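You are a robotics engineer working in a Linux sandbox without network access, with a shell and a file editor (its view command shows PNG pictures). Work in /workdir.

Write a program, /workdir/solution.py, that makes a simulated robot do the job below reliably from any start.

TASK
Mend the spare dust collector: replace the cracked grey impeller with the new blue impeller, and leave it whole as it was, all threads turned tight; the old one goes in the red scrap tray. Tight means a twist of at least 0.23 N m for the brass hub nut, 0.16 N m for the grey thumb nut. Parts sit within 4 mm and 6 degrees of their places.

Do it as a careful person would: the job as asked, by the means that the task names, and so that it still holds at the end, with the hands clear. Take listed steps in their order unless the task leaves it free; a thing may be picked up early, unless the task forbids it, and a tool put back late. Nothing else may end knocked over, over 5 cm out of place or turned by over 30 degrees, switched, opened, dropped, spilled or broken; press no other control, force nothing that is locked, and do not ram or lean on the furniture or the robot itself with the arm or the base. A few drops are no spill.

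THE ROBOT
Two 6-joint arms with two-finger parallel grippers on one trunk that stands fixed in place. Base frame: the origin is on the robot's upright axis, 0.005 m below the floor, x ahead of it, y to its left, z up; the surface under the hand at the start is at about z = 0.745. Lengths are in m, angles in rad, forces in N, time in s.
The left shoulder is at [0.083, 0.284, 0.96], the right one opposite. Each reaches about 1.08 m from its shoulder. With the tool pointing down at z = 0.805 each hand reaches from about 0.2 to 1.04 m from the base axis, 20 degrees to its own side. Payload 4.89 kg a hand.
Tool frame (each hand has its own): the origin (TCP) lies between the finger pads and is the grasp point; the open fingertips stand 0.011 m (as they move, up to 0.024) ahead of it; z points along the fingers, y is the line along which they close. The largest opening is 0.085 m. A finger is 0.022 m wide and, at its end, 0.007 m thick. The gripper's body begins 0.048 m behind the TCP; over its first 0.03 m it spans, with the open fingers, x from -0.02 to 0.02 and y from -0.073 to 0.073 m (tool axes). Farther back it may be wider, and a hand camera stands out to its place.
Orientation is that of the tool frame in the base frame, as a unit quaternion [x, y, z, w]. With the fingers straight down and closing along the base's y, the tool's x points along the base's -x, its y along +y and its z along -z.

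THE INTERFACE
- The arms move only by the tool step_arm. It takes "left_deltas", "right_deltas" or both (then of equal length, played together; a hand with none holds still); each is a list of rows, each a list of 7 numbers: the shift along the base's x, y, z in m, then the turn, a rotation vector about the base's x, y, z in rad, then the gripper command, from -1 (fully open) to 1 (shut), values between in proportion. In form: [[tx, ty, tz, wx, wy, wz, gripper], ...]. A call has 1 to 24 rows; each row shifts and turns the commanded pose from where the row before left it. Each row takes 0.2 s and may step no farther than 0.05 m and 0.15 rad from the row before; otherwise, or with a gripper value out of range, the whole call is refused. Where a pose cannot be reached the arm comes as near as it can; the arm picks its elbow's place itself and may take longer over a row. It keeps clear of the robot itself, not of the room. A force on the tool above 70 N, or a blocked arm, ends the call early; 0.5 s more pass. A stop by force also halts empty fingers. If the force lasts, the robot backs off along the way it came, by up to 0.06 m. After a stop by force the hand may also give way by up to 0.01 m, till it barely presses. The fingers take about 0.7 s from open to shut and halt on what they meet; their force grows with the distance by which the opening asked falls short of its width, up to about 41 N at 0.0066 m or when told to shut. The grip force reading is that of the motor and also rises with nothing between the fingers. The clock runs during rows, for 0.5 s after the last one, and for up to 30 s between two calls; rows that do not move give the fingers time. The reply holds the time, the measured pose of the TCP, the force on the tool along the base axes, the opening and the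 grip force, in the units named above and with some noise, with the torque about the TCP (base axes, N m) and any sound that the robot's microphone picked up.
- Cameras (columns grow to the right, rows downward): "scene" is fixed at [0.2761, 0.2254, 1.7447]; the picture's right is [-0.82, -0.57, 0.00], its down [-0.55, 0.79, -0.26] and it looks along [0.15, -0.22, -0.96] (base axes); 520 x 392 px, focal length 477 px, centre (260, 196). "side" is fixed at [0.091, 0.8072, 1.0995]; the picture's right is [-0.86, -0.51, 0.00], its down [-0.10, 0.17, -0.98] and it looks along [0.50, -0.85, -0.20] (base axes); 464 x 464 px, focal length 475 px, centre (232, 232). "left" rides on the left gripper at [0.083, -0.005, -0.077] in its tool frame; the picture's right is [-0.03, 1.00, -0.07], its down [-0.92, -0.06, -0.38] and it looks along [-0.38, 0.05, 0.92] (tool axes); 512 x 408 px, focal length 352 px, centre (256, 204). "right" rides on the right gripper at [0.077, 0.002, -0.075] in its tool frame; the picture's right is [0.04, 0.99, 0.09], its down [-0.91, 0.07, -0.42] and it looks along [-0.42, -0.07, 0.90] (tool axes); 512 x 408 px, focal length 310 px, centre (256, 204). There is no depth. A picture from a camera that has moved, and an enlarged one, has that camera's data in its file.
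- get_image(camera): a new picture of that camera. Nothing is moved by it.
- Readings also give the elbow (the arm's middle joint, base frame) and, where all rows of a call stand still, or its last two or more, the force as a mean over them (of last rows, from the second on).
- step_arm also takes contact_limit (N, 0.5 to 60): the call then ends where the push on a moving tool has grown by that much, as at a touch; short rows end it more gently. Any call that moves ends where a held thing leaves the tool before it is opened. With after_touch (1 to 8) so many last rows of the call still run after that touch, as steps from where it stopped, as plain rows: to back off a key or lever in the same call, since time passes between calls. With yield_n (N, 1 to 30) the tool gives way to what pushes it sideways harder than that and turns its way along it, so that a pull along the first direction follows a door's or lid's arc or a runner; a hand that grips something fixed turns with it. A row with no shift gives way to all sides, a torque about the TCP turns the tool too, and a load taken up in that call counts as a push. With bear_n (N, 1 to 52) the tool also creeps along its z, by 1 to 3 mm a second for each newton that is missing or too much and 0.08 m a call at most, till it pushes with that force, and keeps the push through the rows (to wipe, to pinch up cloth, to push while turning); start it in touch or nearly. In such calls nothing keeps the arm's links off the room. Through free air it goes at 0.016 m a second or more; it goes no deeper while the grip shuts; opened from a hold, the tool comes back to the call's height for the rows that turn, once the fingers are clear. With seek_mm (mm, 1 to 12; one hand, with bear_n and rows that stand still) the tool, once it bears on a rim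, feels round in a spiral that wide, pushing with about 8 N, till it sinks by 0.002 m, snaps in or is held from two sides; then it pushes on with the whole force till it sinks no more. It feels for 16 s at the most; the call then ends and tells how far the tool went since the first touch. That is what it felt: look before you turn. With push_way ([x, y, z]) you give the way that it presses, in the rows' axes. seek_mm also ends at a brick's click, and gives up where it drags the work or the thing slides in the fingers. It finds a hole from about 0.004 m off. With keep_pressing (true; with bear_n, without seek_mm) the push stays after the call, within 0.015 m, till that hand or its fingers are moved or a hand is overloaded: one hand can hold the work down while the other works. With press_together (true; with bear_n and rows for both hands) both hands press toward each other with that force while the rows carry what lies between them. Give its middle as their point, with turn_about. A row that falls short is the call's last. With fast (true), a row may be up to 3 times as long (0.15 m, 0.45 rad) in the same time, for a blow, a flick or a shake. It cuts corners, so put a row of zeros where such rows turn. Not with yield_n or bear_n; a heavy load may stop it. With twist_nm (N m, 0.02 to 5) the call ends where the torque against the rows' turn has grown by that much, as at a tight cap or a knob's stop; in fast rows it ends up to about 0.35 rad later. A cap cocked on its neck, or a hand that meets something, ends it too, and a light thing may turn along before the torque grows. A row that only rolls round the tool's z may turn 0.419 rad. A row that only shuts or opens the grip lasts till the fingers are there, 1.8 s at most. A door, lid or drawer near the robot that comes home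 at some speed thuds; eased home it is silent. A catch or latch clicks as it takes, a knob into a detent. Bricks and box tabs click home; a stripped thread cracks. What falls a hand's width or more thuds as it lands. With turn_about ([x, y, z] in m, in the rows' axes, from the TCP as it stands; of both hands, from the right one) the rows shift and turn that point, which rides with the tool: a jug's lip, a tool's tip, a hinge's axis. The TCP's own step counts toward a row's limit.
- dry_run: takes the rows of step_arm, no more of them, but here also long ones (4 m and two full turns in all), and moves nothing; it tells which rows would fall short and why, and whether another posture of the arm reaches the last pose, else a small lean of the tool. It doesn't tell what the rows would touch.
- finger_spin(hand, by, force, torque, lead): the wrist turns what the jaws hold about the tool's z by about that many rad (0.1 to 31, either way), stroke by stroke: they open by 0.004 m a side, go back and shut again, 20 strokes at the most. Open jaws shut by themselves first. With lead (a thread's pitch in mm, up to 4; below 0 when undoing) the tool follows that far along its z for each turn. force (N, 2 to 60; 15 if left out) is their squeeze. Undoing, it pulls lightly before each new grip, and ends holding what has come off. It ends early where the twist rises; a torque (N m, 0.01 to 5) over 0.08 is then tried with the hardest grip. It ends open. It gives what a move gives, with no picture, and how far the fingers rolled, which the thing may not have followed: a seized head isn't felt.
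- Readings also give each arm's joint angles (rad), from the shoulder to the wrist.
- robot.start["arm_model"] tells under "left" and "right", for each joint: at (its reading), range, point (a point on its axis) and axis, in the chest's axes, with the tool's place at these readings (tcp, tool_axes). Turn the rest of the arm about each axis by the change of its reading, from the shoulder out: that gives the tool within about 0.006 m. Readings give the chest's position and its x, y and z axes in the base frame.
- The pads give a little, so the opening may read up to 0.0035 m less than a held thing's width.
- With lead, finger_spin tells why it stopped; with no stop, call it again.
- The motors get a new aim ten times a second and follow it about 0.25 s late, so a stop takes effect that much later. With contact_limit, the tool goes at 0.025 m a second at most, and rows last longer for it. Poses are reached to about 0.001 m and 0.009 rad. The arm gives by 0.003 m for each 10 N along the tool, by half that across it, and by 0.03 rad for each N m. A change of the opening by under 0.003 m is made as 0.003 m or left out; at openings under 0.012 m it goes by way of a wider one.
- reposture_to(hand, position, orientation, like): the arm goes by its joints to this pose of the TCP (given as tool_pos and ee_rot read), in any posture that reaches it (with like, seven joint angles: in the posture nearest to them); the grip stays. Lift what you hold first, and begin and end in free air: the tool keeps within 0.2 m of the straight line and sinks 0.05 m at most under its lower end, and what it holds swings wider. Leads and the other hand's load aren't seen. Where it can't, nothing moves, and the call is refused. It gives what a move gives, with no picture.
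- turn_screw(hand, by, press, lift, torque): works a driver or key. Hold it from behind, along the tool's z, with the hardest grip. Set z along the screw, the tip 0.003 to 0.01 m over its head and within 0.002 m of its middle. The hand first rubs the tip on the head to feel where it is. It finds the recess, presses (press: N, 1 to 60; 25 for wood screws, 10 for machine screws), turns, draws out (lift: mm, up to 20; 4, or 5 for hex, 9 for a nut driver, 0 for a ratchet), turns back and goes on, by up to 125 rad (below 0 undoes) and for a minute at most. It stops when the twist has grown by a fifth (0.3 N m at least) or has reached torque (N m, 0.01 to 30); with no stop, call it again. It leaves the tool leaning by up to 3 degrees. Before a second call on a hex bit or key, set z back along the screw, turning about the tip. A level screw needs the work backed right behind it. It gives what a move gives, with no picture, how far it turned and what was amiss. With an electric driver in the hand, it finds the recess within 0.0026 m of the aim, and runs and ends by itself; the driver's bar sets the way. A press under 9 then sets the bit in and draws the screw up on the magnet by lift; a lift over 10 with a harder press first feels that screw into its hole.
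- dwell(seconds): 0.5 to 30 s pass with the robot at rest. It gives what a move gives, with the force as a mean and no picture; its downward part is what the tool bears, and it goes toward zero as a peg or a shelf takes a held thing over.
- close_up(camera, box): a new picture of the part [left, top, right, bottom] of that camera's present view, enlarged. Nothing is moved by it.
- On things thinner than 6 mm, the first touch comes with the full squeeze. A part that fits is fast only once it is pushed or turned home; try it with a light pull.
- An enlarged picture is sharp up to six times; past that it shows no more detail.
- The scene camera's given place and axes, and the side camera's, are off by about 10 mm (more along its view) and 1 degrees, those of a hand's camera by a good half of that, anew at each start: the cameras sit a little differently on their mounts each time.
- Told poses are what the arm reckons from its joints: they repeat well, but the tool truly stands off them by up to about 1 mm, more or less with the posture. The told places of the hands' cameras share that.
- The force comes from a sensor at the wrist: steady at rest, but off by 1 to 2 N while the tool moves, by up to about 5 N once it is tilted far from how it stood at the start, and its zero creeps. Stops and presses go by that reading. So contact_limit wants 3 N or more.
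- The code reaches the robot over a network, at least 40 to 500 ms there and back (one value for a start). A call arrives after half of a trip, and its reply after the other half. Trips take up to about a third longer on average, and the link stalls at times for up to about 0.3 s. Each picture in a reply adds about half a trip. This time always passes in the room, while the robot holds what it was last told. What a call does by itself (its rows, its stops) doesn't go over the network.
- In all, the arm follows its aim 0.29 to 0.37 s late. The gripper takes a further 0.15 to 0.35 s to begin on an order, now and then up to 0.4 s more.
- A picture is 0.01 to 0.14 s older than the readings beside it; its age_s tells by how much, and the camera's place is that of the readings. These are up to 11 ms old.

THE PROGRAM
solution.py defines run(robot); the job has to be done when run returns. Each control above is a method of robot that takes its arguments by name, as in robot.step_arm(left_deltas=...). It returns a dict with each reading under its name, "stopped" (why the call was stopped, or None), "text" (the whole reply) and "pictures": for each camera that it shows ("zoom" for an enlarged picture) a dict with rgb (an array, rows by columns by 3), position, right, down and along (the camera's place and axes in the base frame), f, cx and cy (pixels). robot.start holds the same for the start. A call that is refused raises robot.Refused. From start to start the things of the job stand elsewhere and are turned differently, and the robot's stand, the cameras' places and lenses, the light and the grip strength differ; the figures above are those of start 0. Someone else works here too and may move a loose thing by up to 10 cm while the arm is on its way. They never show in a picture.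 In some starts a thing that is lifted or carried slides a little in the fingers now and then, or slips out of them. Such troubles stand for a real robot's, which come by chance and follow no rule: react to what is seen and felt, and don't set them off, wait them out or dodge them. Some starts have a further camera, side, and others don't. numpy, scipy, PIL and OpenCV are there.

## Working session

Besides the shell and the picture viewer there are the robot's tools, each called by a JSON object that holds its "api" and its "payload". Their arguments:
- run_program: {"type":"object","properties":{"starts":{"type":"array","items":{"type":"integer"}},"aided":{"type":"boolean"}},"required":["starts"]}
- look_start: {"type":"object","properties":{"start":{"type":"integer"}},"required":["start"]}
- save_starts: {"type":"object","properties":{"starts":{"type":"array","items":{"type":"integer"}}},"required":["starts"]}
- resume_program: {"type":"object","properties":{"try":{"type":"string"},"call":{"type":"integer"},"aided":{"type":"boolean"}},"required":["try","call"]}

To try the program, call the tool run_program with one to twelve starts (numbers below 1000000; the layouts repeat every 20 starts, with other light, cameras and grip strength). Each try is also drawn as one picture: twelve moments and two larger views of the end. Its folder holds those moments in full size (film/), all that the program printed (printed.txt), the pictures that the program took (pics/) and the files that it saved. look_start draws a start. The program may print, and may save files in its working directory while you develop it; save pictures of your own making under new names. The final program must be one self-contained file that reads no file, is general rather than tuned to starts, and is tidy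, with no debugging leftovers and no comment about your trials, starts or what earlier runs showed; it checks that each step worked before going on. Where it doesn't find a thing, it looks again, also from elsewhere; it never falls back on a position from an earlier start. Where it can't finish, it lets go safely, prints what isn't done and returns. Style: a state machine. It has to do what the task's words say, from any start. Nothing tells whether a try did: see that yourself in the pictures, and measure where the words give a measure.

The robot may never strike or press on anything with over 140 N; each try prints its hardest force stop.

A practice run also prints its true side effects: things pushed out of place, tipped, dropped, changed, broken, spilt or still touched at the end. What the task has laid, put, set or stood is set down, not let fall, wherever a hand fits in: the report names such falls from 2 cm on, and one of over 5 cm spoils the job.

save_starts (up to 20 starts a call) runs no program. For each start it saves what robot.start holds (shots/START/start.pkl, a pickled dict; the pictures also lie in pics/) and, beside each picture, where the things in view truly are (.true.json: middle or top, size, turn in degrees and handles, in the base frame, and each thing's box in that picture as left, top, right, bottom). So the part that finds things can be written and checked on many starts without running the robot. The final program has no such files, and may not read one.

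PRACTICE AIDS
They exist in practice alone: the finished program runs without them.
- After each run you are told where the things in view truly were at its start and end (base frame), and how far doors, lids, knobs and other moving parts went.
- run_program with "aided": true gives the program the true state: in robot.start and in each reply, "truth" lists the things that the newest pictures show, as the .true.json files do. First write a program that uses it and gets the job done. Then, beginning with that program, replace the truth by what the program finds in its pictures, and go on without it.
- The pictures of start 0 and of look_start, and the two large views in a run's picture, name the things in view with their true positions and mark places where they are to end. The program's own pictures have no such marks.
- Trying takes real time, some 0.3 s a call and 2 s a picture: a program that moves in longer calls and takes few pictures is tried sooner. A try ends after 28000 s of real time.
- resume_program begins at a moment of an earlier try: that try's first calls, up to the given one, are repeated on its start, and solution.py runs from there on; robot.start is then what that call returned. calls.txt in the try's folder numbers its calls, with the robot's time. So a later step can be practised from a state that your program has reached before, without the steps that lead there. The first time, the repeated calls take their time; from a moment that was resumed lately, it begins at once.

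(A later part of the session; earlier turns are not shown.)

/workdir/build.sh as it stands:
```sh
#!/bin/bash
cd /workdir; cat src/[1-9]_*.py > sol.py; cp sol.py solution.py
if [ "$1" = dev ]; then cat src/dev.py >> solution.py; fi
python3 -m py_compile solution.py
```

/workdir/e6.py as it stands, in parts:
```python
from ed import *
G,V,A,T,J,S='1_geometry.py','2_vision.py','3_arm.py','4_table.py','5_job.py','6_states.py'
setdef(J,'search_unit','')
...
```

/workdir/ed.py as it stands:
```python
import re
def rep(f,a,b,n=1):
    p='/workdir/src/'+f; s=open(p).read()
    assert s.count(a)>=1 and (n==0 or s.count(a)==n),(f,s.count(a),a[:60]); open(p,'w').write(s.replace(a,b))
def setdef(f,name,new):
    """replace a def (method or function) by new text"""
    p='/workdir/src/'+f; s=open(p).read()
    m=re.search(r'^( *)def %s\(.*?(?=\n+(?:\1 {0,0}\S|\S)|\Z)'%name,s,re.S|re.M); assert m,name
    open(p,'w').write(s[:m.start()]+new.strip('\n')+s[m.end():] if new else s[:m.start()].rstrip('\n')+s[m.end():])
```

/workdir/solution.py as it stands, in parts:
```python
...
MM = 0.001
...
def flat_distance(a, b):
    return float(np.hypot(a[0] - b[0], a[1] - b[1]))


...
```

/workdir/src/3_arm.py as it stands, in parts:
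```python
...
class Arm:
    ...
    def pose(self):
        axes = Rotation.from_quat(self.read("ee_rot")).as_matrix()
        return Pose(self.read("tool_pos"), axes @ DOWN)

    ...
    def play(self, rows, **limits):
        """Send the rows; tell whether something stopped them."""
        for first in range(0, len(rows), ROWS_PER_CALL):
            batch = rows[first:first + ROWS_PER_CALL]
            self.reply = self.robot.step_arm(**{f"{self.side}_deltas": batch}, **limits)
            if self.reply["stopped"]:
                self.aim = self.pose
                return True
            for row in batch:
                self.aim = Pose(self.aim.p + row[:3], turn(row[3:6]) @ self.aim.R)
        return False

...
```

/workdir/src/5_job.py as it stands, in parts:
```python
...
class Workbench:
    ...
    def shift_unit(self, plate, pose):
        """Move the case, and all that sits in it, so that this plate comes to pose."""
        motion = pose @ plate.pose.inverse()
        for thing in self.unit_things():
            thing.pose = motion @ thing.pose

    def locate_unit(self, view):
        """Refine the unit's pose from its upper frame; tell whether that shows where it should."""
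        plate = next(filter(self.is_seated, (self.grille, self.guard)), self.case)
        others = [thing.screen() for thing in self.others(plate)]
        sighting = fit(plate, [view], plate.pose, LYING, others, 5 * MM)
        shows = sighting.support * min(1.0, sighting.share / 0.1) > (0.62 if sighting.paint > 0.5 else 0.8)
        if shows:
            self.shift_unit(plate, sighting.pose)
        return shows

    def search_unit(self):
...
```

```bash
cd /workdir && cat sb.sh seg.sh; grep -n -E "^(Setback|Giving|The )" runs/014_start*/log.txt | cut -c1-170; ./sb.sh 014_start93 "held thing" 6 8 170
```

```text
#!/bin/bash
# sb.sh run pattern before after [width]: log around first match
grep -m1 -B$3 -A$4 "$2" runs/$1/log.txt | sed -E "s/ step l / /; s/, /,/g; s/'contact_limit': /cl/; s/stopped in row ([0-9]+) \(left hand\): the force on the tool changed by as much as was asked.*/TOUCH \1/; s/; the commanded pose.*//; s/ sc [0-9.]+//; s/ +/ /g" | cut -c1-${5:-170}
#!/bin/bash
# seg.sh run_dir first_call last_call [width]
awk -v a=$2 -v b=$3 '/^  #[0-9]+/{n=substr($1,2)+0} n>=a && n<=b' runs/$1/log.txt | sed -E "s/ step l / /; s/, /,/g; s/'contact_limit': /cl/; s/stopped in row ([0-9]+) \(left hand\): the force on the tool changed by as much as was asked.*/TOUCH \1/; s/; the commanded pose.*//" | cut -c1-${4:-210}
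runs/014_start85/log.txt:304:Setback: the filter did not come to rest where it should
runs/014_start85/log.txt:422:Setback: the hub nut slipped out of the fingers
runs/014_start85/log.txt:800:Setback: the grille is no longer where it was
runs/014_start85/log.txt:1134:The dust collector is mended.
runs/014_start88/log.txt:1002:The dust collector is mended.
runs/014_start90/log.txt:954:The dust collector is mended.
runs/014_start91/log.txt:944:The dust collector is mended.
runs/014_start92/log.txt:916:The dust collector is mended.
runs/014_start93/log.txt:327:Setback: the left arm was stopped: stopped in row 2 (left hand): the held thing left the tool; the commanded pose is now the measured one
runs/014_start93/log.txt:701:Setback: the left arm was stopped: stopped in row 5 (left hand): the held thing left the tool; the commanded pose is now the measured one
runs/014_start93/log.txt:1097:The dust collector is mended.
runs/014_start94/log.txt:950:The dust collector is mended.
runs/014_start95/log.txt:113:Giving up: there is no room on the table for the filter
runs/014_start96/log.txt:678:Setback: the grille is no longer where it was
runs/014_start96/log.txt:953:The dust collector is mended.
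runs/014_start97/log.txt:651:Setback: the unit cannot be made out
runs/014_start97/log.txt:1019:The dust collector is mended.
runs/014_start98/log.txt:731:Setback: the fingers did not close on the second thumb nut
runs/014_start98/log.txt:983:The dust collector is mended.
runs/014_start99/log.txt:711:Setback: the fingers did not close on the grille
runs/014_start99/log.txt:1033:The dust collector is mended.
 fit fan guard #228 dof3 [0.5459 0.0684 0.8164] yaw -70.6 tilt 0.0 sup 0.96 paint 1.00 share 0.60 moved [ 0. -0.1 0. ]
 #229 431 n9 d[0.0,-0.1,-37.9] w0.00 {cl5} [0.5454,0.0684,0.8536] y19.6 t0.3 F [-0.2,0.1,1.1] T [0.01,-0.04,0.02] g 0.0188 0.0 
 #230 432 n4 d[0.0,0.0,-12.1] w0.00 {cl3.0} [0.5458,0.0683,0.8422] y19.5 t0.3 F [0.0,0.2,1.2] T [-0.01,0.01,0.03] g 0.0188 0.2 
 #231 434 n1 d[0.0,0.0,0.0] w0.00 [0.5457,0.0683,0.8421] y19.1 t0.4 F [-0.4,0.1,1.7] T [0.07,0.16,0.05] g 0.0101 54.1 
 #232 437 n12 d[0.0,0.0,46.3] w0.00 {cl7} [0.5457,0.0683,0.8886] y19.1 t0.3 F [0.1,0.0,-0.9] T [0.0,0.02,-0.01] g 0.0101 55.1 
STATE lay_down take off fan guard t=437 call=232 cpu=37
 #233 438 n2 d[0.0,0.0,80.6] w0.00 [0.5454,0.0688,0.9702] y19.1 t0.3 F [0.1,-0.1,0.0] T [0.01,0.01,0.01] g 0.0 44.4 heard: thud | stopped in row 2 (left hand): the held t
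Setback: the left arm was stopped: stopped in row 2 (left hand): the held thing left the tool
STATE recover take off fan guard t=438 call=233 cpu=37
 #234 440 n1 d[0.0,0.0,0.0] w0.00 [0.5455,0.0688,0.9698] y19.1 t0.3 F [0.0,-0.1,0.0] T [0.03,0.01,0.03] g 0.0188 0.0 
 #235 442 n11 d[-0.1,0.1,40.0] w0.00 {cl6} [0.5454,0.0689,1.0095] y19.1 t0.3 F [0.2,0.2,0.1] T [-0.02,0.04,0.0] g 0.0188 0.1 
STATE inspect take off fan guard t=442 call=235 cpu=37
 #236 445 n1 d[0.0,0.0,0.0] w0.00 [0.5454,0.0689,1.0095] y19.1 t0.3 F [0.0,0.2,0.1] T [-0.02,0.01,-0.01] g 0.0851 0.1 
 #237 446 n1 d[0.0,0.0,0.0] w-0.32 [0.5454,0.0689,1.0096] y0.8 t0.4 F [0.1,-0.1,0.4] T [0.03,0.03,0.01] g 0.0851 0.1 
 #238 447 n1 d[-19.8,0.1,38.0] w-0.01 [0.5254,0.0685,1.0478] y0.2 t0.2 F [0.1,0.1,0.7] T [-0.03,0.01,0.02] g 0.0851 0.1 
```

```bash
cd /workdir && ./sb.sh 014_start97 "cannot be made out" 12 16 150; echo; grep -n "out of reach" runs/014_start*/log.txt | cut -c1-330
```

```text
 fit fan guard #444 dof6 [0.429 0.1194 0.9513] yaw -62.2 tilt 0.2 sup 0.97 paint 1.00 share 0.22 moved [ 5.4 3. -0.2]
 fit fan guard #444 dof6 [0.429 0.1194 0.9513] yaw -62.2 tilt 0.2 sup 0.97 paint 1.00 share 0.22 moved [-6. -3. 2.8]
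 fit fan guard #444 dof6 [0.429 0.1194 0.9513] yaw -62.2 tilt 0.2 sup 0.97 paint 1.00 share 0.22 moved [-3. -1.4 3.4]
 fit fan guard #444 dof6 [0.4282 0.1194 0.9456] yaw -62.0 tilt 4.3 sup 0.81 paint 1.00 share 0.25 moved [-0.8 0.2 -2.2]
 fit fan guard #444 dof6 [0.4282 0.1194 0.9455] yaw -62.0 tilt 4.3 sup 0.81 paint 1.00 share 0.25 moved [ 2.2 1.8 -2.4]
 fit fan guard #444 dof6 [0.4282 0.1194 0.9455] yaw -62.0 tilt 4.3 sup 0.81 paint 1.00 share 0.25 moved [ 5.2 3.4 -3. ]
 fit fan guard #444 dof6 [0.4376 0.125 0.9412] yaw -63.2 tilt 5.6 sup 0.29 paint 1.00 share 0.30 moved [ 1.9 2.3 -4.4]
 fit fan guard #444 dof6 [0.4282 0.1194 0.9456] yaw -62.0 tilt 4.3 sup 0.81 paint 1.00 share 0.25 moved [-4.1 -1.6 0.6]
 fit fan guard #444 dof6 [0.4282 0.1194 0.9455] yaw -62.0 tilt 4.3 sup 0.81 paint 1.00 share 0.25 moved [-0.8 0.2 0.8]
 fit fan guard #444 dof6 [0.4282 0.1194 0.9455] yaw -62.0 tilt 4.3 sup 0.81 paint 1.00 share 0.25 moved [2.5 1.9 0.6]
 fit fan guard #444 dof6 [0.4231 0.1174 0.9412] yaw -60.1 tilt 13.0 sup 0.41 paint 1.00 share 0.25 moved [ 0.7 1.7 -4.5]
 fit case #444 dof3 [0.4746 0.143 0.7318] yaw -62.9 tilt 0.0 sup 0.60 paint 1.00 share 0.34 moved [0.5 0.8 0. ]
Setback: the unit cannot be made out
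STATE recover fit fan guard t=986 call=444 cpu=35
 #445 991 n10 d[-0.1,-0.1,40.0] w0.00 {cl6} [0.4296,0.119,1.0165] y27.8 t0.2 F [0.1,-0.3,-2.6] T [0.03,0.04,-0.03] g 0.0097 56.4 
STATE lay_down fit fan guard t=991 call=445 cpu=35
 #446 993 n6 d[-39.3,220.5,-134.6] w-0.01 [0.3903,0.3398,0.8818] y27.3 t0.2 F [-0.4,-1.2,-2.0] T [0.16,-0.04,0.0] g 0.0097 57.0 
 #447 999 n23 d[0.0,0.0,-112.5] w0.00 {cl5} [0.3908,0.3398,0.7692] y26.8 t0.2 F [-0.8,-0.1,-2.0] T [-0.03,-0.1,-0.02] g 0.0097 56.8 
 #448 1002 n13 d[0.0,0.0,-24.0] w0.00 {cl3.0} [0.3911,0.3398,0.7575] y26.8 t0.2 F [-1.4,-0.2,-1.0] T [0.02,-0.19,-0.02] g 0.0097 56.5 TOUCH 9
 #449 1003 n1 d[0.0,0.0,0.0] w0.00 [0.3912,0.3397,0.7575] y26.8 t0.2 F [-0.1,-1.0,-0.9] T [0.13,0.0,-0.02] g 0.0191 0.0 
STATE inspect fit fan guard t=1003 call=449 cpu=35
 #450 1005 n3 d[0.0,0.0,122.6] w0.00 [0.3905,0.3395,0.8799] y26.8 t0.3 F [-0.2,-0.7,-0.4] T [0.08,-0.01,-0.01] g 0.0191 0.0 
 #451 1008 n8 d[83.1,-197.5,231.7] w-0.47 [0.4735,0.1417,1.1119] y0.2 t0.3 F [-0.6,-0.6,-1.1] T [0.07,-0.05,0.01] g 0.0191 0.1 
 #452 1009 n2 d[0.0,0.0,0.0] w0.00 [0.4736,0.1418,1.1118] y0.3 t0.2 F [-0.7,-0.3,-1.2] T [0.03,-0.08,0.02] g 0.0191 0.1 
 #453 pic left
 T fan guard [0.391,0.34,0.738] -63.0 0 [0.732,0.744]
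 fit case #453 dof3 [0.4741 0.1423 0.7318] yaw -62.8 tilt 0.0 sup 0.90 paint 1.00 share 1.00 moved [-0. 0. 0.]
 fit case #453 dof3 [0.4741 0.1423 0.7318] yaw -62.8 tilt 0.0 sup 0.90 paint 1.00 share 1.00 moved [ 0.9 -0.8 0. ]
 fit case #453 dof3 [0.4654 0.1594 0.7318] yaw -62.8 tilt 0.0 sup 0.72 paint 0.57 share 1.00 moved [0.6 2.2 0. ]

runs/014_start85/log.txt:72:  #55 98 step l n14 d[-82.3, -600.9, 0.0] w-1.55  [0.26, -0.1625, 1.1106] y2.1 t0.0 F [0.5, 0.8, 0.3] T [-0.09, 0.07, 0.0] g 0.0851 0.0 left hand out of reach, approached as far as the arm can: row 14 (row 14: the arm would meet the other arm; short by 0.015 m and 0.035 rad)
runs/014_start85/log.txt:309:  #217 430 step l n19 d[269.6, -800.4, 0.0] w0.00  [0.6592, -0.1769, 1.0788] y24.1 t0.4 F [0.0, -0.4, 1.2] T [0.07, -0.01, 0.03] g 0.0101 61.6 left hand out of reach, approached as far as the arm can: row 19 (row 19: joint 3 at its end (1 is at the shoulder); short by 0.034 m and 0.0 rad)
runs/014_start88/log.txt:1000:  #718 1359 step l n5 d[0.0, 0.0, 220.9] w0.00  [0.4778, -0.2969, 1.108] y-77.5 t0.3 F [1.4, -0.5, -0.4] T [0.06, 0.24, -0.03] g 0.0439 0.1 left hand out of reach, approached as far as the arm can: row 5 (row 5: joint 3 at its end (1 is at the shoulder); short by 0.012 m and 0.0 rad)
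runs/014_start93/log.txt:79:  #62 111 step l n14 d[0.0, -600.0, 0.0] w-0.88  [0.5941, -0.2014, 1.1265] y2.4 t0.3 F [0.1, -0.1, 0.4] T [0.03, 0.02, 0.02] g 0.0851 0.1 left hand out of reach, approached as far as the arm can: row 14 (row 14: joint 3 at its end (1 is at the shoulder); short by 0.03 m and 0.035 rad)
runs/014_start95/log.txt:78:  #61 107 step l n12 d[-109.1, -526.6, 0.0] w-0.66  [0.7908, 0.0344, 1.1151] y6.8 t0.4 F [-0.6, 0.0, -0.1] T [0.01, -0.05, 0.01] g 0.0851 0.1 left hand out of reach, approached as far as the arm can: row 10 (row 10: joint 3 at its end (1 is at the shoulder); short by 0.009 m and 0.017 rad)
runs/014_start96/log.txt:79:  #62 114 step l n13 d[-14.8, -580.3, 0.0] w-0.82  [0.5775, -0.222, 1.1163] y3.9 t0.3 F [-0.4, -0.3, 0.1] T [0.07, -0.06, 0.01] g 0.0851 0.0 left hand out of reach, approached as far as the arm can: row 13 (row 13: joint 3 at its end (1 is at the shoulder); short by 0.045 m and 0.07 rad)
runs/014_start96/log.txt:951:  #681 1206 step l n5 d[0.0, 0.0, 220.9] w0.00  [0.5489, -0.2793, 1.0611] y-19.2 t0.3 F [-1.1, 0.0, -0.6] T [-0.01, -0.14, 0.05] g 0.0451 0.0 left hand out of reach, approached as far as the arm can: row 4 (row 4: joint 3 at its end (1 is at the shoulder); short by 0.012 m and 0.0 rad)
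runs/014_start97/log.txt:1017:  #702 1517 step l n5 d[0.0, 0.0, 220.9] w0.00  [0.6639, -0.183, 1.0599] y-13.4 t0.3 F [-0.7, -1.0, -1.7] T [0.17, -0.08, 0.01] g 0.044 0.1 left hand out of reach, approached as far as the arm can: row 4 (row 4: joint 3 at its end (1 is at the shoulder); short by 0.009 m and 0.0 rad)
runs/014_start98/log.txt:72:  #55 114 step l n14 d[-92.5, -614.8, 0.0] w-1.69  [0.2438, -0.1436, 1.1135] y1.0 t0.5 F [-0.3, -0.4, 0.2] T [0.06, -0.01, 0.02] g 0.0853 0.2 left hand out of reach, approached as far as the arm can: row 14 (row 14: the arm would meet the other arm; short by 0.007 m and 0.017 rad)
```

```bash
cd /workdir && for a in "96 681 682" "96 62 65" "85 216 222" "95 61 64"; do set -- $a; ./seg.sh 014_start$1 $2 $3 600 | grep -v -E "^    " | sed -E 's/F \[.*\] g/g/; s/left hand out of reach, approached as far as the arm can//'; echo; done; grep -h -A1 -B1 "^ *681" runs/014_start96/calls.txt | cut -c1-600
```

```text
  #681 1206 n5 d[0.0,0.0,220.9] w0.00  [0.5489,-0.2793,1.0611] y-19.2 t0.3 g 0.0451 0.0 left hand out of reach,approached as far as the arm can: row 4 (row 4: joint 3 at its end (1 is at the shoulder); short by 0.012 m and 0.0 rad)
  #682 1212 n22 d[-230.0,960.5,0.0] w0.34  [0.3177,0.6822,1.0609] y0.3 t0.5 g 0.0451 0.2 
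The dust collector is mended.

  #62 114 n13 d[-14.8,-580.3,0.0] w-0.82  [0.5775,-0.222,1.1163] y3.9 t0.3 g 0.0851 0.0 left hand out of reach,approached as far as the arm can: row 13 (row 13: joint 3 at its end (1 is at the shoulder); short by 0.045 m and 0.07 rad)
  #63 115 n2 d[0.0,0.0,0.0] w0.00  [0.5777,-0.2218,1.1165] y3.9 t0.2 g 0.0851 0.1 
  #64 pic left
  #65 pic scene

  #216 426 n5 d[0.0,0.0,205.0] w0.00  [0.4011,0.5906,1.0792] y23.5 t0.7 g 0.0101 61.9 
  #217 430 n19 d[269.6,-800.4,0.0] w0.00  [0.6592,-0.1769,1.0788] y24.1 t0.4 g 0.0101 61.6 left hand out of reach,approached as far as the arm can: row 19 (row 19: joint 3 at its end (1 is at the shoulder); short by 0.034 m and 0.0 rad)
  #218 436 n24 d[0.0,0.0,-119.3] w-0.00 {cl5} [0.6593,-0.1767,0.959] y24.1 t0.4 g 0.0101 62.0 
  #219 441 n24 d[0.0,0.0,-119.3] w0.00 {cl5} [0.6593,-0.1769,0.8388] y24.1 t0.4 g 0.0101 61.8 
  #220 445 n13 d[0.0,0.0,-64.6] w-0.00 {cl5} [0.6594,-0.1769,0.7742] y24.1 t0.4 g 0.0101 61.7 
  #221 447 n13 d[0.0,0.0,-24.0] w-0.00 {cl3.0} [0.6591,-0.1765,0.7652] y24.1 t0.3 g 0.0101 61.7 TOUCH 8
  #222 448 n1 d[0.0,0.0,0.0] w0.00  [0.659,-0.1765,0.7652] y24.1 t0.7 g 0.0144 0.1 
STATE inspect take off filter t=448 call=222 cpu=40

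  #61 107 n12 d[-109.1,-526.6,0.0] w-0.66  [0.7908,0.0344,1.1151] y6.8 t0.4 g 0.0851 0.1 left hand out of reach,approached as far as the arm can: row 10 (row 10: joint 3 at its end (1 is at the shoulder); short by 0.009 m and 0.017 rad)
  #62 108 n2 d[0.0,0.0,0.0] w0.00  [0.7909,0.0359,1.115] y6.8 t0.2 g 0.0851 0.0 
  #63 pic left
  #64 pic scene

680 1204.9 s get_image
681 1206.5 s step_arm
682 1211.9 s step_arm
```

```bash
cd /workdir && python3 - <<'EOF'
from ed import *
rep('3_arm.py','''            if self.reply["stopped"]:
                self.aim = self.pose
                return True
''','''            if self.reply["stopped"] or "out of reach" in self.reply["text"]:
                self.aim = self.pose
                return bool(self.reply["stopped"])
''')
rep('5_job.py','''        shows = sighting.support * min(1.0, sighting.share / 0.1) > (0.62 if sighting.paint > 0.5 else 0.8)
        if shows:
            self.shift_unit(plate, sighting.pose)
        return shows
''','''        support = sighting.support * min(1.0, sighting.share / 0.1) - 0.18 * (sighting.paint < 0.5)
        if support > 0.62:
            self.shift_unit(plate, sighting.pose)
        return support > 0.5 and flat_distance(sighting.pose.p, plate.pose.p) < 1.5 * MM
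''')
EOF
./build.sh dev; grep -n "def choose_spot\|def plan_spots\|specks\|out of reach" solution.py; python3 -c "import solution"
```

```text
842:            if self.reply["stopped"] or "out of reach" in self.reply["text"]:
980:        specks, _ = ndimage.label(self.clutter)
981:        self.clutter[np.bincount(specks.ravel())[specks] < 4] = 0
1149:    def choose_spot(self, part, arms, margins=(0.035, 0.022, 0.012), toward=0 * UP, turned=0.0):
1178:    def plan_spots(self):
1580:            raise Hopeless(f"the {part.name} is out of reach")
```

{"api": "run_program", "payload": {"starts": [100,101,102,103,104,105,106,107,108,109,111,115], "aided": true}}

```text
start 100: the program ran to its end; ended at 1391 s after 662 calls; force stops 0; side effects: none; picture: runs/015_start100/film.png
truly, at the start (base frame, m): spare dust collector case middle [0.53, 0.168, 0.797], turned -41.0 degrees; blue impeller middle [0.35, -0.072, 0.755], turned 127.0 degrees; fan guard middle [0.53, 0.168, 0.817], turned -41.0 degrees; pleated filter cassette middle [0.53, 0.168, 0.828], turned -41.0 degrees; padded grille middle [0.53, 0.168, 0.839], turned -41.0 degrees; grey thumb nut middle [0.475, 0.216, 0.845], turned -41.0 degrees; grey thumb nut middle [0.585, 0.12, 0.845], turned -41.0 degrees; red scrap tray top [0.491, -0.174, 0.749], turned 61.0 degrees; red scrap tray middle [0.491, -0.174, 0.761], turned -119.0 degrees; leaflet middle [0.79, -0.033, 0.885], turned -92.0 degrees
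truly, at the end (base frame, m): spare dust collector case middle [0.529, 0.167, 0.797], turned -41.0 degrees; blue impeller middle [0.529, 0.17, 0.778], turned 102.0 degrees; fan guard middle [0.53, 0.167, 0.817], turned -41.0 degrees; pleated filter cassette middle [0.529, 0.167, 0.828], turned -41.0 degrees; padded grille middle [0.53, 0.167, 0.839], turned -42.0 degrees; grey thumb nut middle [0.474, 0.215, 0.845], turned -108.0 degrees; grey thumb nut middle [0.584, 0.119, 0.845], turned -76.0 degrees; cracked grey impeller middle [0.494, -0.173, 0.76], turned -11.0 degrees; red scrap tray top [0.491, -0.174, 0.749], turned 61.0 degrees
The dust collector is mended.

start 101: the program ran to its end; ended at 2868 s after 1436 calls; force stops 0; side effects: none; picture: runs/015_start101/film.png
truly, at the start (base frame, m): spare dust collector case middle [0.436, 0.116, 0.799], turned -94.0 degrees; blue impeller middle [0.46, -0.198, 0.757], turned -105.0 degrees; fan guard middle [0.436, 0.116, 0.82], turned -94.0 degrees; pleated filter cassette middle [0.436, 0.116, 0.831], turned -94.0 degrees; padded grille middle [0.436, 0.116, 0.842], turned -94.0 degrees; grey thumb nut middle [0.442, 0.191, 0.849], turned -94.0 degrees; grey thumb nut middle [0.431, 0.041, 0.849], turned -94.0 degrees; red scrap tray top [0.62, -0.216, 0.75], turned 90.0 degrees; red scrap tray middle [0.62, -0.216, 0.762], turned -90.0 degrees; leaflet middle [0.752, 0.139, 0.883], turned -74.0 degrees; polish remover bottle middle [0.855, -0.193, 0.814], turned 66.0 degrees
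truly, at the end (base frame, m): spare dust collector case middle [0.437, 0.114, 0.799], turned -95.0 degrees; blue impeller middle [0.437, 0.111, 0.78], turned -97.0 degrees; fan guard middle [0.437, 0.114, 0.82], turned -95.0 degrees; pleated filter cassette middle [0.506, 0.287, 0.831], turned -180.0 degrees; padded grille middle [0.482, 0.331, 0.766], turned -94.0 degrees; brass hub nut middle [0.437, 0.114, 0.796], turned 9.0 degrees; grey thumb nut middle [0.443, -0.06, 0.752], turned -86.0 degrees; grey thumb nut middle [0.371, -0.059, 0.752], turned -68.0 degrees; cracked grey impeller middle [0.622, -0.219, 0.761], turned -73.0 degrees; red scrap tray top [0.62, -0.216, 0.75], turned 90.0 degrees
Setback: the left arm was stopped: stopped in row 3 (left hand): the held thing left the tool; the commanded p
Setback: the left arm was stopped: stopped in row 11 (left hand): the held thing left the tool; the commanded
Setback: the filter is nowhere to be seen
Setback: the filter is nowhere to be seen
Setback: the filter is nowhere to be seen
Setback: the filter is nowhere to be seen
Setback: the filter is nowhere to be seen
Setback: the filter is nowhere to be seen
Setback: the filter is nowhere to be seen
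Giving up: too many tries to fit the filter

start 102: the program ran to its end; ended at 2647 s after 1273 calls; force stops 0; side effects: dc guard on the floor; picture: runs/015_start102/film.png
truly, at the start (base frame, m): spare dust collector case middle [0.518, 0.125, 0.785], turned -99.0 degrees; blue impeller middle [0.493, -0.042, 0.743], turned 65.0 degrees; fan guard middle [0.518, 0.125, 0.805], turned -99.0 degrees; pleated filter cassette middle [0.518, 0.125, 0.816], turned -99.0 degrees; padded grille middle [0.518, 0.125, 0.827], turned -99.0 degrees; grey thumb nut middle [0.53, 0.198, 0.834], turned -99.0 degrees; grey thumb nut middle [0.506, 0.052, 0.834], turned -99.0 degrees; red scrap tray top [0.603, -0.236, 0.737], turned 72.0 degrees; leaflet middle [0.787, 0.178, 0.87], turned -93.0 degrees; red scrap tray middle [0.603, -0.236, 0.747], turned -108.0 degrees; small spray bottle middle [0.663, 0.571, 0.845], turned -168.0 degrees; bag of cotton pads middle [0.893, -0.259, 0.833], turned -24.0 degrees
truly, at the end (base frame, m): spare dust collector case middle [0.518, 0.125, 0.785], turned -99.0 degrees; blue impeller middle [0.521, 0.127, 0.766], turned 44.0 degrees; fan guard middle [0.022, 0.373, -0.001], turned -75.0 degrees; pleated filter cassette middle [0.43, -0.19, 0.741], turned -99.0 degrees; padded grille middle [0.55, 0.34, 0.752], turned -99.0 degrees; brass hub nut middle [0.518, 0.125, 0.782], turned 103.0 degrees; grey thumb nut middle [0.371, 0.009, 0.739], turned -129.0 degrees; grey thumb nut middle [0.621, -0.05, 0.739], turned -112.0 degrees; cracked grey impeller middle [0.602, -0.239, 0.747], turned -75.0 degrees; red scrap tray top [0.603, -0.236, 0.737], turned 72.0 degrees
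Setback: the left arm was stopped: stopped in row 9 (left hand): the held thing left the tool; the commanded p
Setback: the fan guard is nowhere to be seen
Setback: the fan guard is nowhere to be seen
Setback: the fan guard is nowhere to be seen
Setback: the fan guard is nowhere to be seen
Setback: the fan guard is nowhere to be seen
Setback: the fan guard is nowhere to be seen
Setback: the fan guard is nowhere to be seen
Giving up: too many tries to fit the fan guard

start 103: the program ran to its end; ended at 1259 s after 699 calls; force stops 0; side effects: none; picture: runs/015_start103/film.png
truly, at the start (base frame, m): spare dust collector case middle [0.477, 0.14, 0.79], turned -131.0 degrees; blue impeller middle [0.367, -0.085, 0.748], turned -42.0 degrees; fan guard middle [0.477, 0.14, 0.81], turned -131.0 degrees; pleated filter cassette middle [0.477, 0.14, 0.82], turned -131.0 degrees; padded grille middle [0.477, 0.14, 0.832], turned -131.0 degrees; grey thumb nut middle [0.525, 0.196, 0.838], turned -131.0 degrees; grey thumb nut middle [0.429, 0.085, 0.838], turned -131.0 degrees; red scrap tray top [0.54, -0.189, 0.742], turned 94.0 degrees; bag of cotton pads middle [0.566, 0.427, 0.838], turned 168.0 degrees; red scrap tray middle [0.54, -0.189, 0.754], turned -86.0 degrees; leaflet middle [0.759, 0.069, 0.874], turned -89.0 degrees; dusting brush middle [0.799, 0.404, 0.798], turned -46.0 degrees
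truly, at the end (base frame, m): spare dust collector case middle [0.474, 0.14, 0.79], turned -132.0 degrees; blue impeller middle [0.476, 0.138, 0.771], turned -60.0 degrees; fan guard middle [0.474, 0.139, 0.81], turned -132.0 degrees; pleated filter cassette middle [0.474, 0.139, 0.82], turned -132.0 degrees; padded grille middle [0.475, 0.14, 0.832], turned -132.0 degrees; grey thumb nut middle [0.523, 0.195, 0.838], turned -147.0 degrees; grey thumb nut middle [0.425, 0.086, 0.838], turned -101.0 degrees; cracked grey impeller middle [0.54, -0.191, 0.752], turned -140.0 degrees; red scrap tray top [0.54, -0.189, 0.742], turned 94.0 degrees; polish remover bottle middle [0.477, -0.474, 0.806], turned -23.0 degrees
The dust collector is mended.

start 104: the program ran to its end; ended at 1342 s after 764 calls; force stops 0; side effects: none; picture: runs/015_start104/film.png
truly, at the start (base frame, m): spare dust collector case middle [0.561, 0.111, 0.784], turned -45.0 degrees; blue impeller middle [0.438, -0.217, 0.741], turned -104.0 degrees; fan guard middle [0.561, 0.111, 0.805], turned -45.0 degrees; pleated filter cassette middle [0.561, 0.111, 0.816], turned -45.0 degrees; padded grille middle [0.561, 0.111, 0.827], turned -45.0 degrees; grey thumb nut middle [0.508, 0.165, 0.834], turned -45.0 degrees; grey thumb nut middle [0.614, 0.057, 0.834], turned -45.0 degrees; red scrap tray top [0.618, -0.194, 0.735], turned 96.0 degrees; red scrap tray middle [0.618, -0.194, 0.746], turned -84.0 degrees; small spray bottle middle [0.728, -0.425, 0.843], turned 178.0 degrees; leaflet middle [0.88, -0.05, 0.871], turned -82.0 degrees
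truly, at the end (base frame, m): spare dust collector case middle [0.56, 0.113, 0.784], turned -45.0 degrees; blue impeller middle [0.558, 0.11, 0.764], turned -117.0 degrees; fan guard middle [0.56, 0.113, 0.804], turned -45.0 degrees; pleated filter cassette middle [0.56, 0.114, 0.816], turned -44.0 degrees; padded grille middle [0.56, 0.113, 0.827], turned -45.0 degrees; grey thumb nut middle [0.507, 0.166, 0.834], turned -11.0 degrees; grey thumb nut middle [0.614, 0.06, 0.834], turned 87.0 degrees; cracked grey impeller middle [0.616, -0.196, 0.745], turned -66.0 degrees; red scrap tray top [0.618, -0.194, 0.735], turned 96.0 degrees
Setback: the unit cannot be made out
Setback: the grille sticks
The dust collector is mended.

start 105: the program ran to its end; ended at 1907 s after 1159 calls; force stops 0; side effects: none; picture: runs/015_start105/film.png
truly, at the start (base frame, m): spare dust collector case middle [0.437, 0.123, 0.786], turned -66.0 degrees; blue impeller middle [0.347, -0.1, 0.742], turned 5.0 degrees; fan guard middle [0.437, 0.123, 0.806], turned -66.0 degrees; pleated filter cassette middle [0.437, 0.123, 0.818], turned -66.0 degrees; padded grille middle [0.437, 0.123, 0.829], turned -66.0 degrees; grey thumb nut middle [0.406, 0.193, 0.837], turned -66.0 degrees; grey thumb nut middle [0.468, 0.052, 0.837], turned -66.0 degrees; red scrap tray top [0.497, -0.24, 0.735], turned 91.0 degrees; leaflet middle [0.699, 0.132, 0.874], turned -88.0 degrees; hand gel pump bottle middle [0.472, 0.473, 0.833], turned -1.0 degrees; red scrap tray middle [0.497, -0.24, 0.747], turned -89.0 degrees; dusting brush middle [0.744, -0.308, 0.791], turned -13.0 degrees
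truly, at the end (base frame, m): spare dust collector case middle [0.433, 0.113, 0.786], turned -62.0 degrees; blue impeller middle [0.437, 0.113, 0.765], turned 10.0 degrees; fan guard middle [0.36, 0.331, 0.737], turned -67.0 degrees; pleated filter cassette middle [0.34, 0.549, 0.74], turned -66.0 degrees; padded grille middle [0.66, 0.55, 0.751], turned -66.0 degrees; brass hub nut middle [0.29, 0.01, 0.737], turned -47.0 degrees; grey thumb nut middle [0.29, 0.08, 0.737], turned -11.0 degrees; grey thumb nut middle [0.51, -0.041, 0.737], turned -13.0 degrees; cracked grey impeller middle [0.5, -0.24, 0.746], turned -54.0 degrees; red scrap tray top [0.497, -0.24, 0.735], turned 91.0 degrees; hand gel pump bottle middle [0.472, 0.473, 0.833], turned -1.0 degrees
Setback: the first thumb nut does not turn freely
Setback: the first thumb nut does not turn freely
Setback: the first thumb nut does not turn freely
Setback: the first thumb nut does not turn freely
Setback: the first thumb nut does not turn freely
Setback: the first thumb nut does not turn freely
Setback: the first thumb nut does not turn freely
Setback: the unit cannot be made out
Setback: the blue impeller does not go onto its seat
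Setback: the blue impeller does not go onto its seat
Setback: the blue impeller cannot be made out
Setback: the hand met something on its way down
Setback: the hand met something on its way down
Setback: the hand met something on its way down
Setback: the hand met something on its way down
Giving up: too many tries to fit the blue impeller

start 106: the program ran to its end; ended at 1226 s after 655 calls; force stops 0; side effects: none; picture: runs/015_start106/film.png
truly, at the start (base frame, m): spare dust collector case middle [0.498, 0.276, 0.786], turned -70.0 degrees; blue impeller middle [0.533, 0.042, 0.744], turned 143.0 degrees; fan guard middle [0.498, 0.276, 0.806], turned -70.0 degrees; pleated filter cassette middle [0.498, 0.276, 0.817], turned -70.0 degrees; padded grille middle [0.498, 0.276, 0.828], turned -70.0 degrees; grey thumb nut middle [0.472, 0.346, 0.835], turned -70.0 degrees; grey thumb nut middle [0.523, 0.206, 0.835], turned -70.0 degrees; red scrap tray top [0.544, -0.192, 0.737], turned 94.0 degrees; leaflet middle [0.834, 0.1, 0.86], turned -86.0 degrees; red scrap tray middle [0.544, -0.192, 0.748], turned -86.0 degrees
truly, at the end (base frame, m): spare dust collector case middle [0.498, 0.276, 0.786], turned -70.0 degrees; blue impeller middle [0.496, 0.279, 0.766], turned 145.0 degrees; fan guard middle [0.498, 0.277, 0.806], turned -70.0 degrees; pleated filter cassette middle [0.498, 0.277, 0.817], turned -70.0 degrees; padded grille middle [0.498, 0.276, 0.828], turned -70.0 degrees; grey thumb nut middle [0.472, 0.346, 0.835], turned 31.0 degrees; grey thumb nut middle [0.523, 0.207, 0.835], turned 40.0 degrees; cracked grey impeller middle [0.545, -0.195, 0.747], turned -69.0 degrees; red scrap tray top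 [0.544, -0.192, 0.737], turned 94.0 degrees; small spray bottle middle [0.503, -0.48, 0.845], turned 169.0 degrees
The dust collector is mended.

start 107: the program ran to its end; ended at 1441 s after 729 calls; force stops 0; side effects: none; picture: runs/015_start107/film.png
truly, at the start (base frame, m): spare dust collector case middle [0.603, 0.147, 0.799], turned -125.0 degrees; blue impeller middle [0.486, -0.26, 0.754], turned 10.0 degrees; fan guard middle [0.603, 0.147, 0.82], turned -125.0 degrees; pleated filter cassette middle [0.603, 0.147, 0.831], turned -125.0 degrees; padded grille middle [0.603, 0.147, 0.843], turned -125.0 degrees; grey thumb nut middle [0.648, 0.21, 0.85], turned -125.0 degrees; grey thumb nut middle [0.559, 0.083, 0.85], turned -125.0 degrees; red scrap tray top [0.669, -0.241, 0.748], turned 80.0 degrees; red scrap tray middle [0.669, -0.241, 0.759], turned -100.0 degrees; leaflet middle [0.883, -0.035, 0.884], turned -89.0 degrees; polish remover bottle middle [0.745, -0.473, 0.812], turned 2.0 degrees
truly, at the end (base frame, m): spare dust collector case middle [0.603, 0.148, 0.799], turned -126.0 degrees; blue impeller middle [0.607, 0.149, 0.778], turned 18.0 degrees; fan guard middle [0.604, 0.148, 0.82], turned -126.0 degrees; pleated filter cassette middle [0.604, 0.147, 0.831], turned -126.0 degrees; padded grille middle [0.604, 0.148, 0.843], turned -126.0 degrees; grey thumb nut middle [0.649, 0.211, 0.85], turned 119.0 degrees; grey thumb nut middle [0.558, 0.085, 0.85], turned 134.0 degrees; cracked grey impeller middle [0.667, -0.244, 0.759], turned -137.0 degrees; red scrap tray top [0.669, -0.241, 0.748], turned 80.0 degrees
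The dust collector is mended.

start 108: the program ran to its end; ended at 1691 s after 763 calls; force stops 0; side effects: none; picture: runs/015_start108/film.png
truly, at the start (base frame, m): spare dust collector case middle [0.474, 0.152, 0.793], turned -87.0 degrees; blue impeller middle [0.5, -0.027, 0.75], turned 104.0 degrees; fan guard middle [0.474, 0.152, 0.814], turned -87.0 degrees; pleated filter cassette middle [0.474, 0.152, 0.825], turned -87.0 degrees; padded grille middle [0.474, 0.152, 0.837], turned -87.0 degrees; grey thumb nut middle [0.471, 0.229, 0.844], turned -87.0 degrees; grey thumb nut middle [0.478, 0.076, 0.844], turned -87.0 degrees; red scrap tray top [0.481, -0.298, 0.743], turned 112.0 degrees; small spray bottle middle [0.553, 0.43, 0.851], turned -94.0 degrees; leaflet middle [0.787, -0.084, 0.872], turned -84.0 degrees; hand gel pump bottle middle [0.698, 0.293, 0.841], turned -117.0 degrees; red scrap tray middle [0.481, -0.298, 0.753], turned -68.0 degrees
truly, at the end (base frame, m): spare dust collector case middle [0.473, 0.154, 0.793], turned -88.0 degrees; blue impeller middle [0.475, 0.157, 0.773], turned 56.0 degrees; fan guard middle [0.473, 0.154, 0.814], turned -88.0 degrees; pleated filter cassette middle [0.473, 0.154, 0.826], turned -88.0 degrees; padded grille middle [0.474, 0.154, 0.837], turned -88.0 degrees; grey thumb nut middle [0.47, 0.231, 0.845], turned -143.0 degrees; grey thumb nut middle [0.475, 0.077, 0.844], turned 119.0 degrees; cracked grey impeller middle [0.479, -0.299, 0.754], turned -122.0 degrees; red scrap tray top [0.481, -0.298, 0.743], turned 112.0 degrees
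Setback: the unit cannot be made out
The dust collector is mended.

start 109: the program ran to its end; ended at 1285 s after 715 calls; force stops 0; side effects: none; picture: runs/015_start109/film.png
truly, at the start (base frame, m): spare dust collector case middle [0.424, 0.166, 0.786], turned -71.0 degrees; blue impeller middle [0.377, -0.069, 0.743], turned -142.0 degrees; fan guard middle [0.424, 0.166, 0.807], turned -71.0 degrees; pleated filter cassette middle [0.424, 0.166, 0.818], turned -71.0 degrees; padded grille middle [0.424, 0.166, 0.829], turned -71.0 degrees; grey thumb nut middle [0.4, 0.237, 0.836], turned -71.0 degrees; grey thumb nut middle [0.448, 0.094, 0.836], turned -71.0 degrees; red scrap tray top [0.564, -0.205, 0.736], turned 102.0 degrees; bag of cotton pads middle [0.658, 0.538, 0.832], turned 173.0 degrees; red scrap tray middle [0.564, -0.205, 0.747], turned -78.0 degrees; leaflet middle [0.779, 0.159, 0.863], turned -70.0 degrees
truly, at the end (base frame, m): spare dust collector case middle [0.423, 0.166, 0.786], turned -73.0 degrees; blue impeller middle [0.421, 0.164, 0.766], turned -145.0 degrees; fan guard middle [0.424, 0.166, 0.807], turned -73.0 degrees; pleated filter cassette middle [0.424, 0.166, 0.818], turned -73.0 degrees; padded grille middle [0.424, 0.166, 0.829], turned -73.0 degrees; grey thumb nut middle [0.4, 0.238, 0.836], turned -163.0 degrees; grey thumb nut middle [0.446, 0.093, 0.836], turned -153.0 degrees; cracked grey impeller middle [0.568, -0.206, 0.747], turned -61.0 degrees; red scrap tray top [0.564, -0.205, 0.736], turned 102.0 degrees
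Setback: the left arm was stopped: stopped in row 3 (left hand): the held thing left the tool; the commanded p
The dust collector is mended.

start 111: the program ran to its end; ended at 1228 s after 650 calls; force stops 0; side effects: none; picture: runs/015_start111/film.png
truly, at the start (base frame, m): spare dust collector case middle [0.459, 0.318, 0.799], turned -35.0 degrees; blue impeller middle [0.41, 0.052, 0.755], turned -50.0 degrees; fan guard middle [0.459, 0.318, 0.82], turned -35.0 degrees; pleated filter cassette middle [0.459, 0.318, 0.831], turned -35.0 degrees; padded grille middle [0.459, 0.318, 0.843], turned -35.0 degrees; grey thumb nut middle [0.396, 0.363, 0.85], turned -35.0 degrees; grey thumb nut middle [0.523, 0.273, 0.85], turned -35.0 degrees; red scrap tray top [0.506, -0.146, 0.747], turned 119.0 degrees; small spray bottle middle [0.471, 0.629, 0.856], turned 58.0 degrees; leaflet middle [0.724, 0.006, 0.867], turned -88.0 degrees; red scrap tray middle [0.506, -0.146, 0.758], turned -61.0 degrees
truly, at the end (base frame, m): spare dust collector case middle [0.459, 0.319, 0.799], turned -35.0 degrees; blue impeller middle [0.461, 0.317, 0.778], turned -36.0 degrees; fan guard middle [0.459, 0.319, 0.82], turned -35.0 degrees; pleated filter cassette middle [0.458, 0.32, 0.831], turned -35.0 degrees; padded grille middle [0.458, 0.319, 0.843], turned -35.0 degrees; grey thumb nut middle [0.395, 0.363, 0.85], turned 3.0 degrees; grey thumb nut middle [0.522, 0.274, 0.85], turned 16.0 degrees; cracked grey impeller middle [0.506, -0.147, 0.758], turned -43.0 degrees; red scrap tray top [0.506, -0.146, 0.747], turned 119.0 degrees; small spray bottle middle [0.471, 0.629, 0.856], turned 58.0 degrees
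The dust collector is mended.

start 115: the program ran to its end; ended at 1369 s after 744 calls; force stops 0; side effects: none; picture: runs/015_start115/film.png
truly, at the start (base frame, m): spare dust collector case middle [0.833, 0.166, 0.791], turned -158.0 degrees; blue impeller middle [0.745, -0.154, 0.747], turned 53.0 degrees; fan guard middle [0.833, 0.166, 0.812], turned -158.0 degrees; pleated filter cassette middle [0.833, 0.166, 0.823], turned -158.0 degrees; padded grille middle [0.833, 0.166, 0.834], turned -158.0 degrees; grey thumb nut middle [0.904, 0.196, 0.842], turned -158.0 degrees; grey thumb nut middle [0.762, 0.137, 0.842], turned -158.0 degrees; red scrap tray top [0.903, -0.158, 0.741], turned 90.0 degrees; red scrap tray middle [0.903, -0.158, 0.753], turned -90.0 degrees
truly, at the end (base frame, m): spare dust collector case middle [0.832, 0.168, 0.791], turned -158.0 degrees; blue impeller middle [0.834, 0.17, 0.771], turned 58.0 degrees; fan guard middle [0.832, 0.168, 0.812], turned -158.0 degrees; pleated filter cassette middle [0.831, 0.169, 0.823], turned -158.0 degrees; padded grille middle [0.832, 0.168, 0.834], turned -158.0 degrees; grey thumb nut middle [0.903, 0.197, 0.842], turned -119.0 degrees; grey thumb nut middle [0.761, 0.139, 0.842], turned -117.0 degrees; cracked grey impeller middle [0.902, -0.158, 0.752], turned -127.0 degrees; red scrap tray top [0.903, -0.158, 0.741], turned 90.0 degrees
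Setback: the cracked impeller is no longer where it was
The dust collector is mended.
```

```bash
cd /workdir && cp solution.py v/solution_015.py
grep -n -B4 -A1 "held thing left" runs/015_start10[129]/log.txt | grep -v -E "Setback|STATE rec" | sed -E 's/runs.015_start//; s/.log.txt//; s/ step l//; s/F \[.*\] g/g/; s/, /,/g' | cut -c1-200
```

```text
101-627-  #446 937 n3 d[0.0,0.0,-11.9] w0.00 {'contact_limit': 3.0} [0.47,0.54,0.7704] y-3.2 t0.4 g 0.0183 0.0 
101-628-  #447 938 n1 d[0.0,0.0,0.0] w0.00  [0.4701,0.54,0.7706] y-3.2 t0.5 g 0.0096 86.6 
101-629-  #448 940 n2 d[0.0,0.0,6.0] w0.00 {'contact_limit': 7} [0.4701,0.54,0.7756] y-3.2 t0.4 g 0.0096 86.8 
101-630-STATE line_up fit fan guard t=940 call=448 cpu=43
101:631:  #449 941 n3 d[0.0,0.0,116.4] w0.00  [0.4694,0.54,0.8914] y-3.2 t0.6 g 0.0 69.8 stopped in row 3 (left hand): the held thing left the tool; the commanded pose is now the measured one
--
101-749-  #501 1033 n1 d[0.0,0.0,0.0] w0.00  [0.6596,0.5604,0.7776] y-4.2 t0.1 g 0.0096 86.5 
101-750-  #502 1035 n2 d[0.0,0.0,6.0] w0.00 {'contact_limit': 7} [0.6597,0.5604,0.7836] y-4.2 t0.1 g 0.0096 86.8 
101-751-STATE line_up fit filter t=1035 call=502 cpu=52
101-752-  #503 1037 n7 d[0.0,0.0,308.7] w0.00  [0.6599,0.5606,1.093] y-4.2 t0.1 g 0.0096 87.1 
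101:753:  #504 1040 n12 d[-223.9,-447.0,0.0] w-0.02  [0.4588,0.1612,1.0927] y-5.0 t0.6 g 0.0 69.1 heard: thud | stopped in row 11 (left hand): the held thing left the tool; the commanded pose is now t
--
102-633-  #461 993 n1 d[0.0,0.0,0.0] w0.00  [0.5005,0.5598,0.7582] y-8.6 t0.4 g 0.0095 46.8 
102-634-  #462 994 n2 d[0.0,0.0,6.0] w0.00 {'contact_limit': 7} [0.5004,0.5599,0.7639] y-8.6 t0.4 g 0.0095 46.4 
102-635-STATE line_up fit fan guard t=994 call=462 cpu=40
102-636-  #463 997 n7 d[0.0,0.0,309.0] w0.00  [0.4997,0.5589,1.0732] y-8.6 t0.3 g 0.0091 46.6 
102:637:  #464 1000 n10 d[-31.4,-425.8,0.0] w0.00  [0.475,0.2191,1.0728] y-8.6 t0.2 g 0.0 33.4 heard: thud | stopped in row 9 (left hand): the held thing left the tool; the commanded pose is now the m
--
109-593-  #416 791 n3 d[0.0,0.0,-12.0] w-0.00 {'contact_limit': 3.0} [0.411,0.6107,0.7578] y18.2 t0.3 g 0.0189 0.1 
109-594-  #417 793 n1 d[0.0,0.0,0.0] w0.00  [0.411,0.6107,0.758] y18.2 t0.3 g 0.0096 93.5 
109-595-  #418 794 n2 d[0.0,0.0,6.0] w0.00 {'contact_limit': 7} [0.4112,0.6106,0.7632] y18.2 t0.4 g 0.0096 93.0 
109-596-STATE line_up fit fan guard t=794 call=418 cpu=41
109:597:  #419 795 n3 d[0.0,0.0,116.6] w0.00  [0.4108,0.6111,0.8797] y18.2 t0.4 g 0.0 74.1 stopped in row 3 (left hand): the held thing left the tool; the commanded pose is now the measured one
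```

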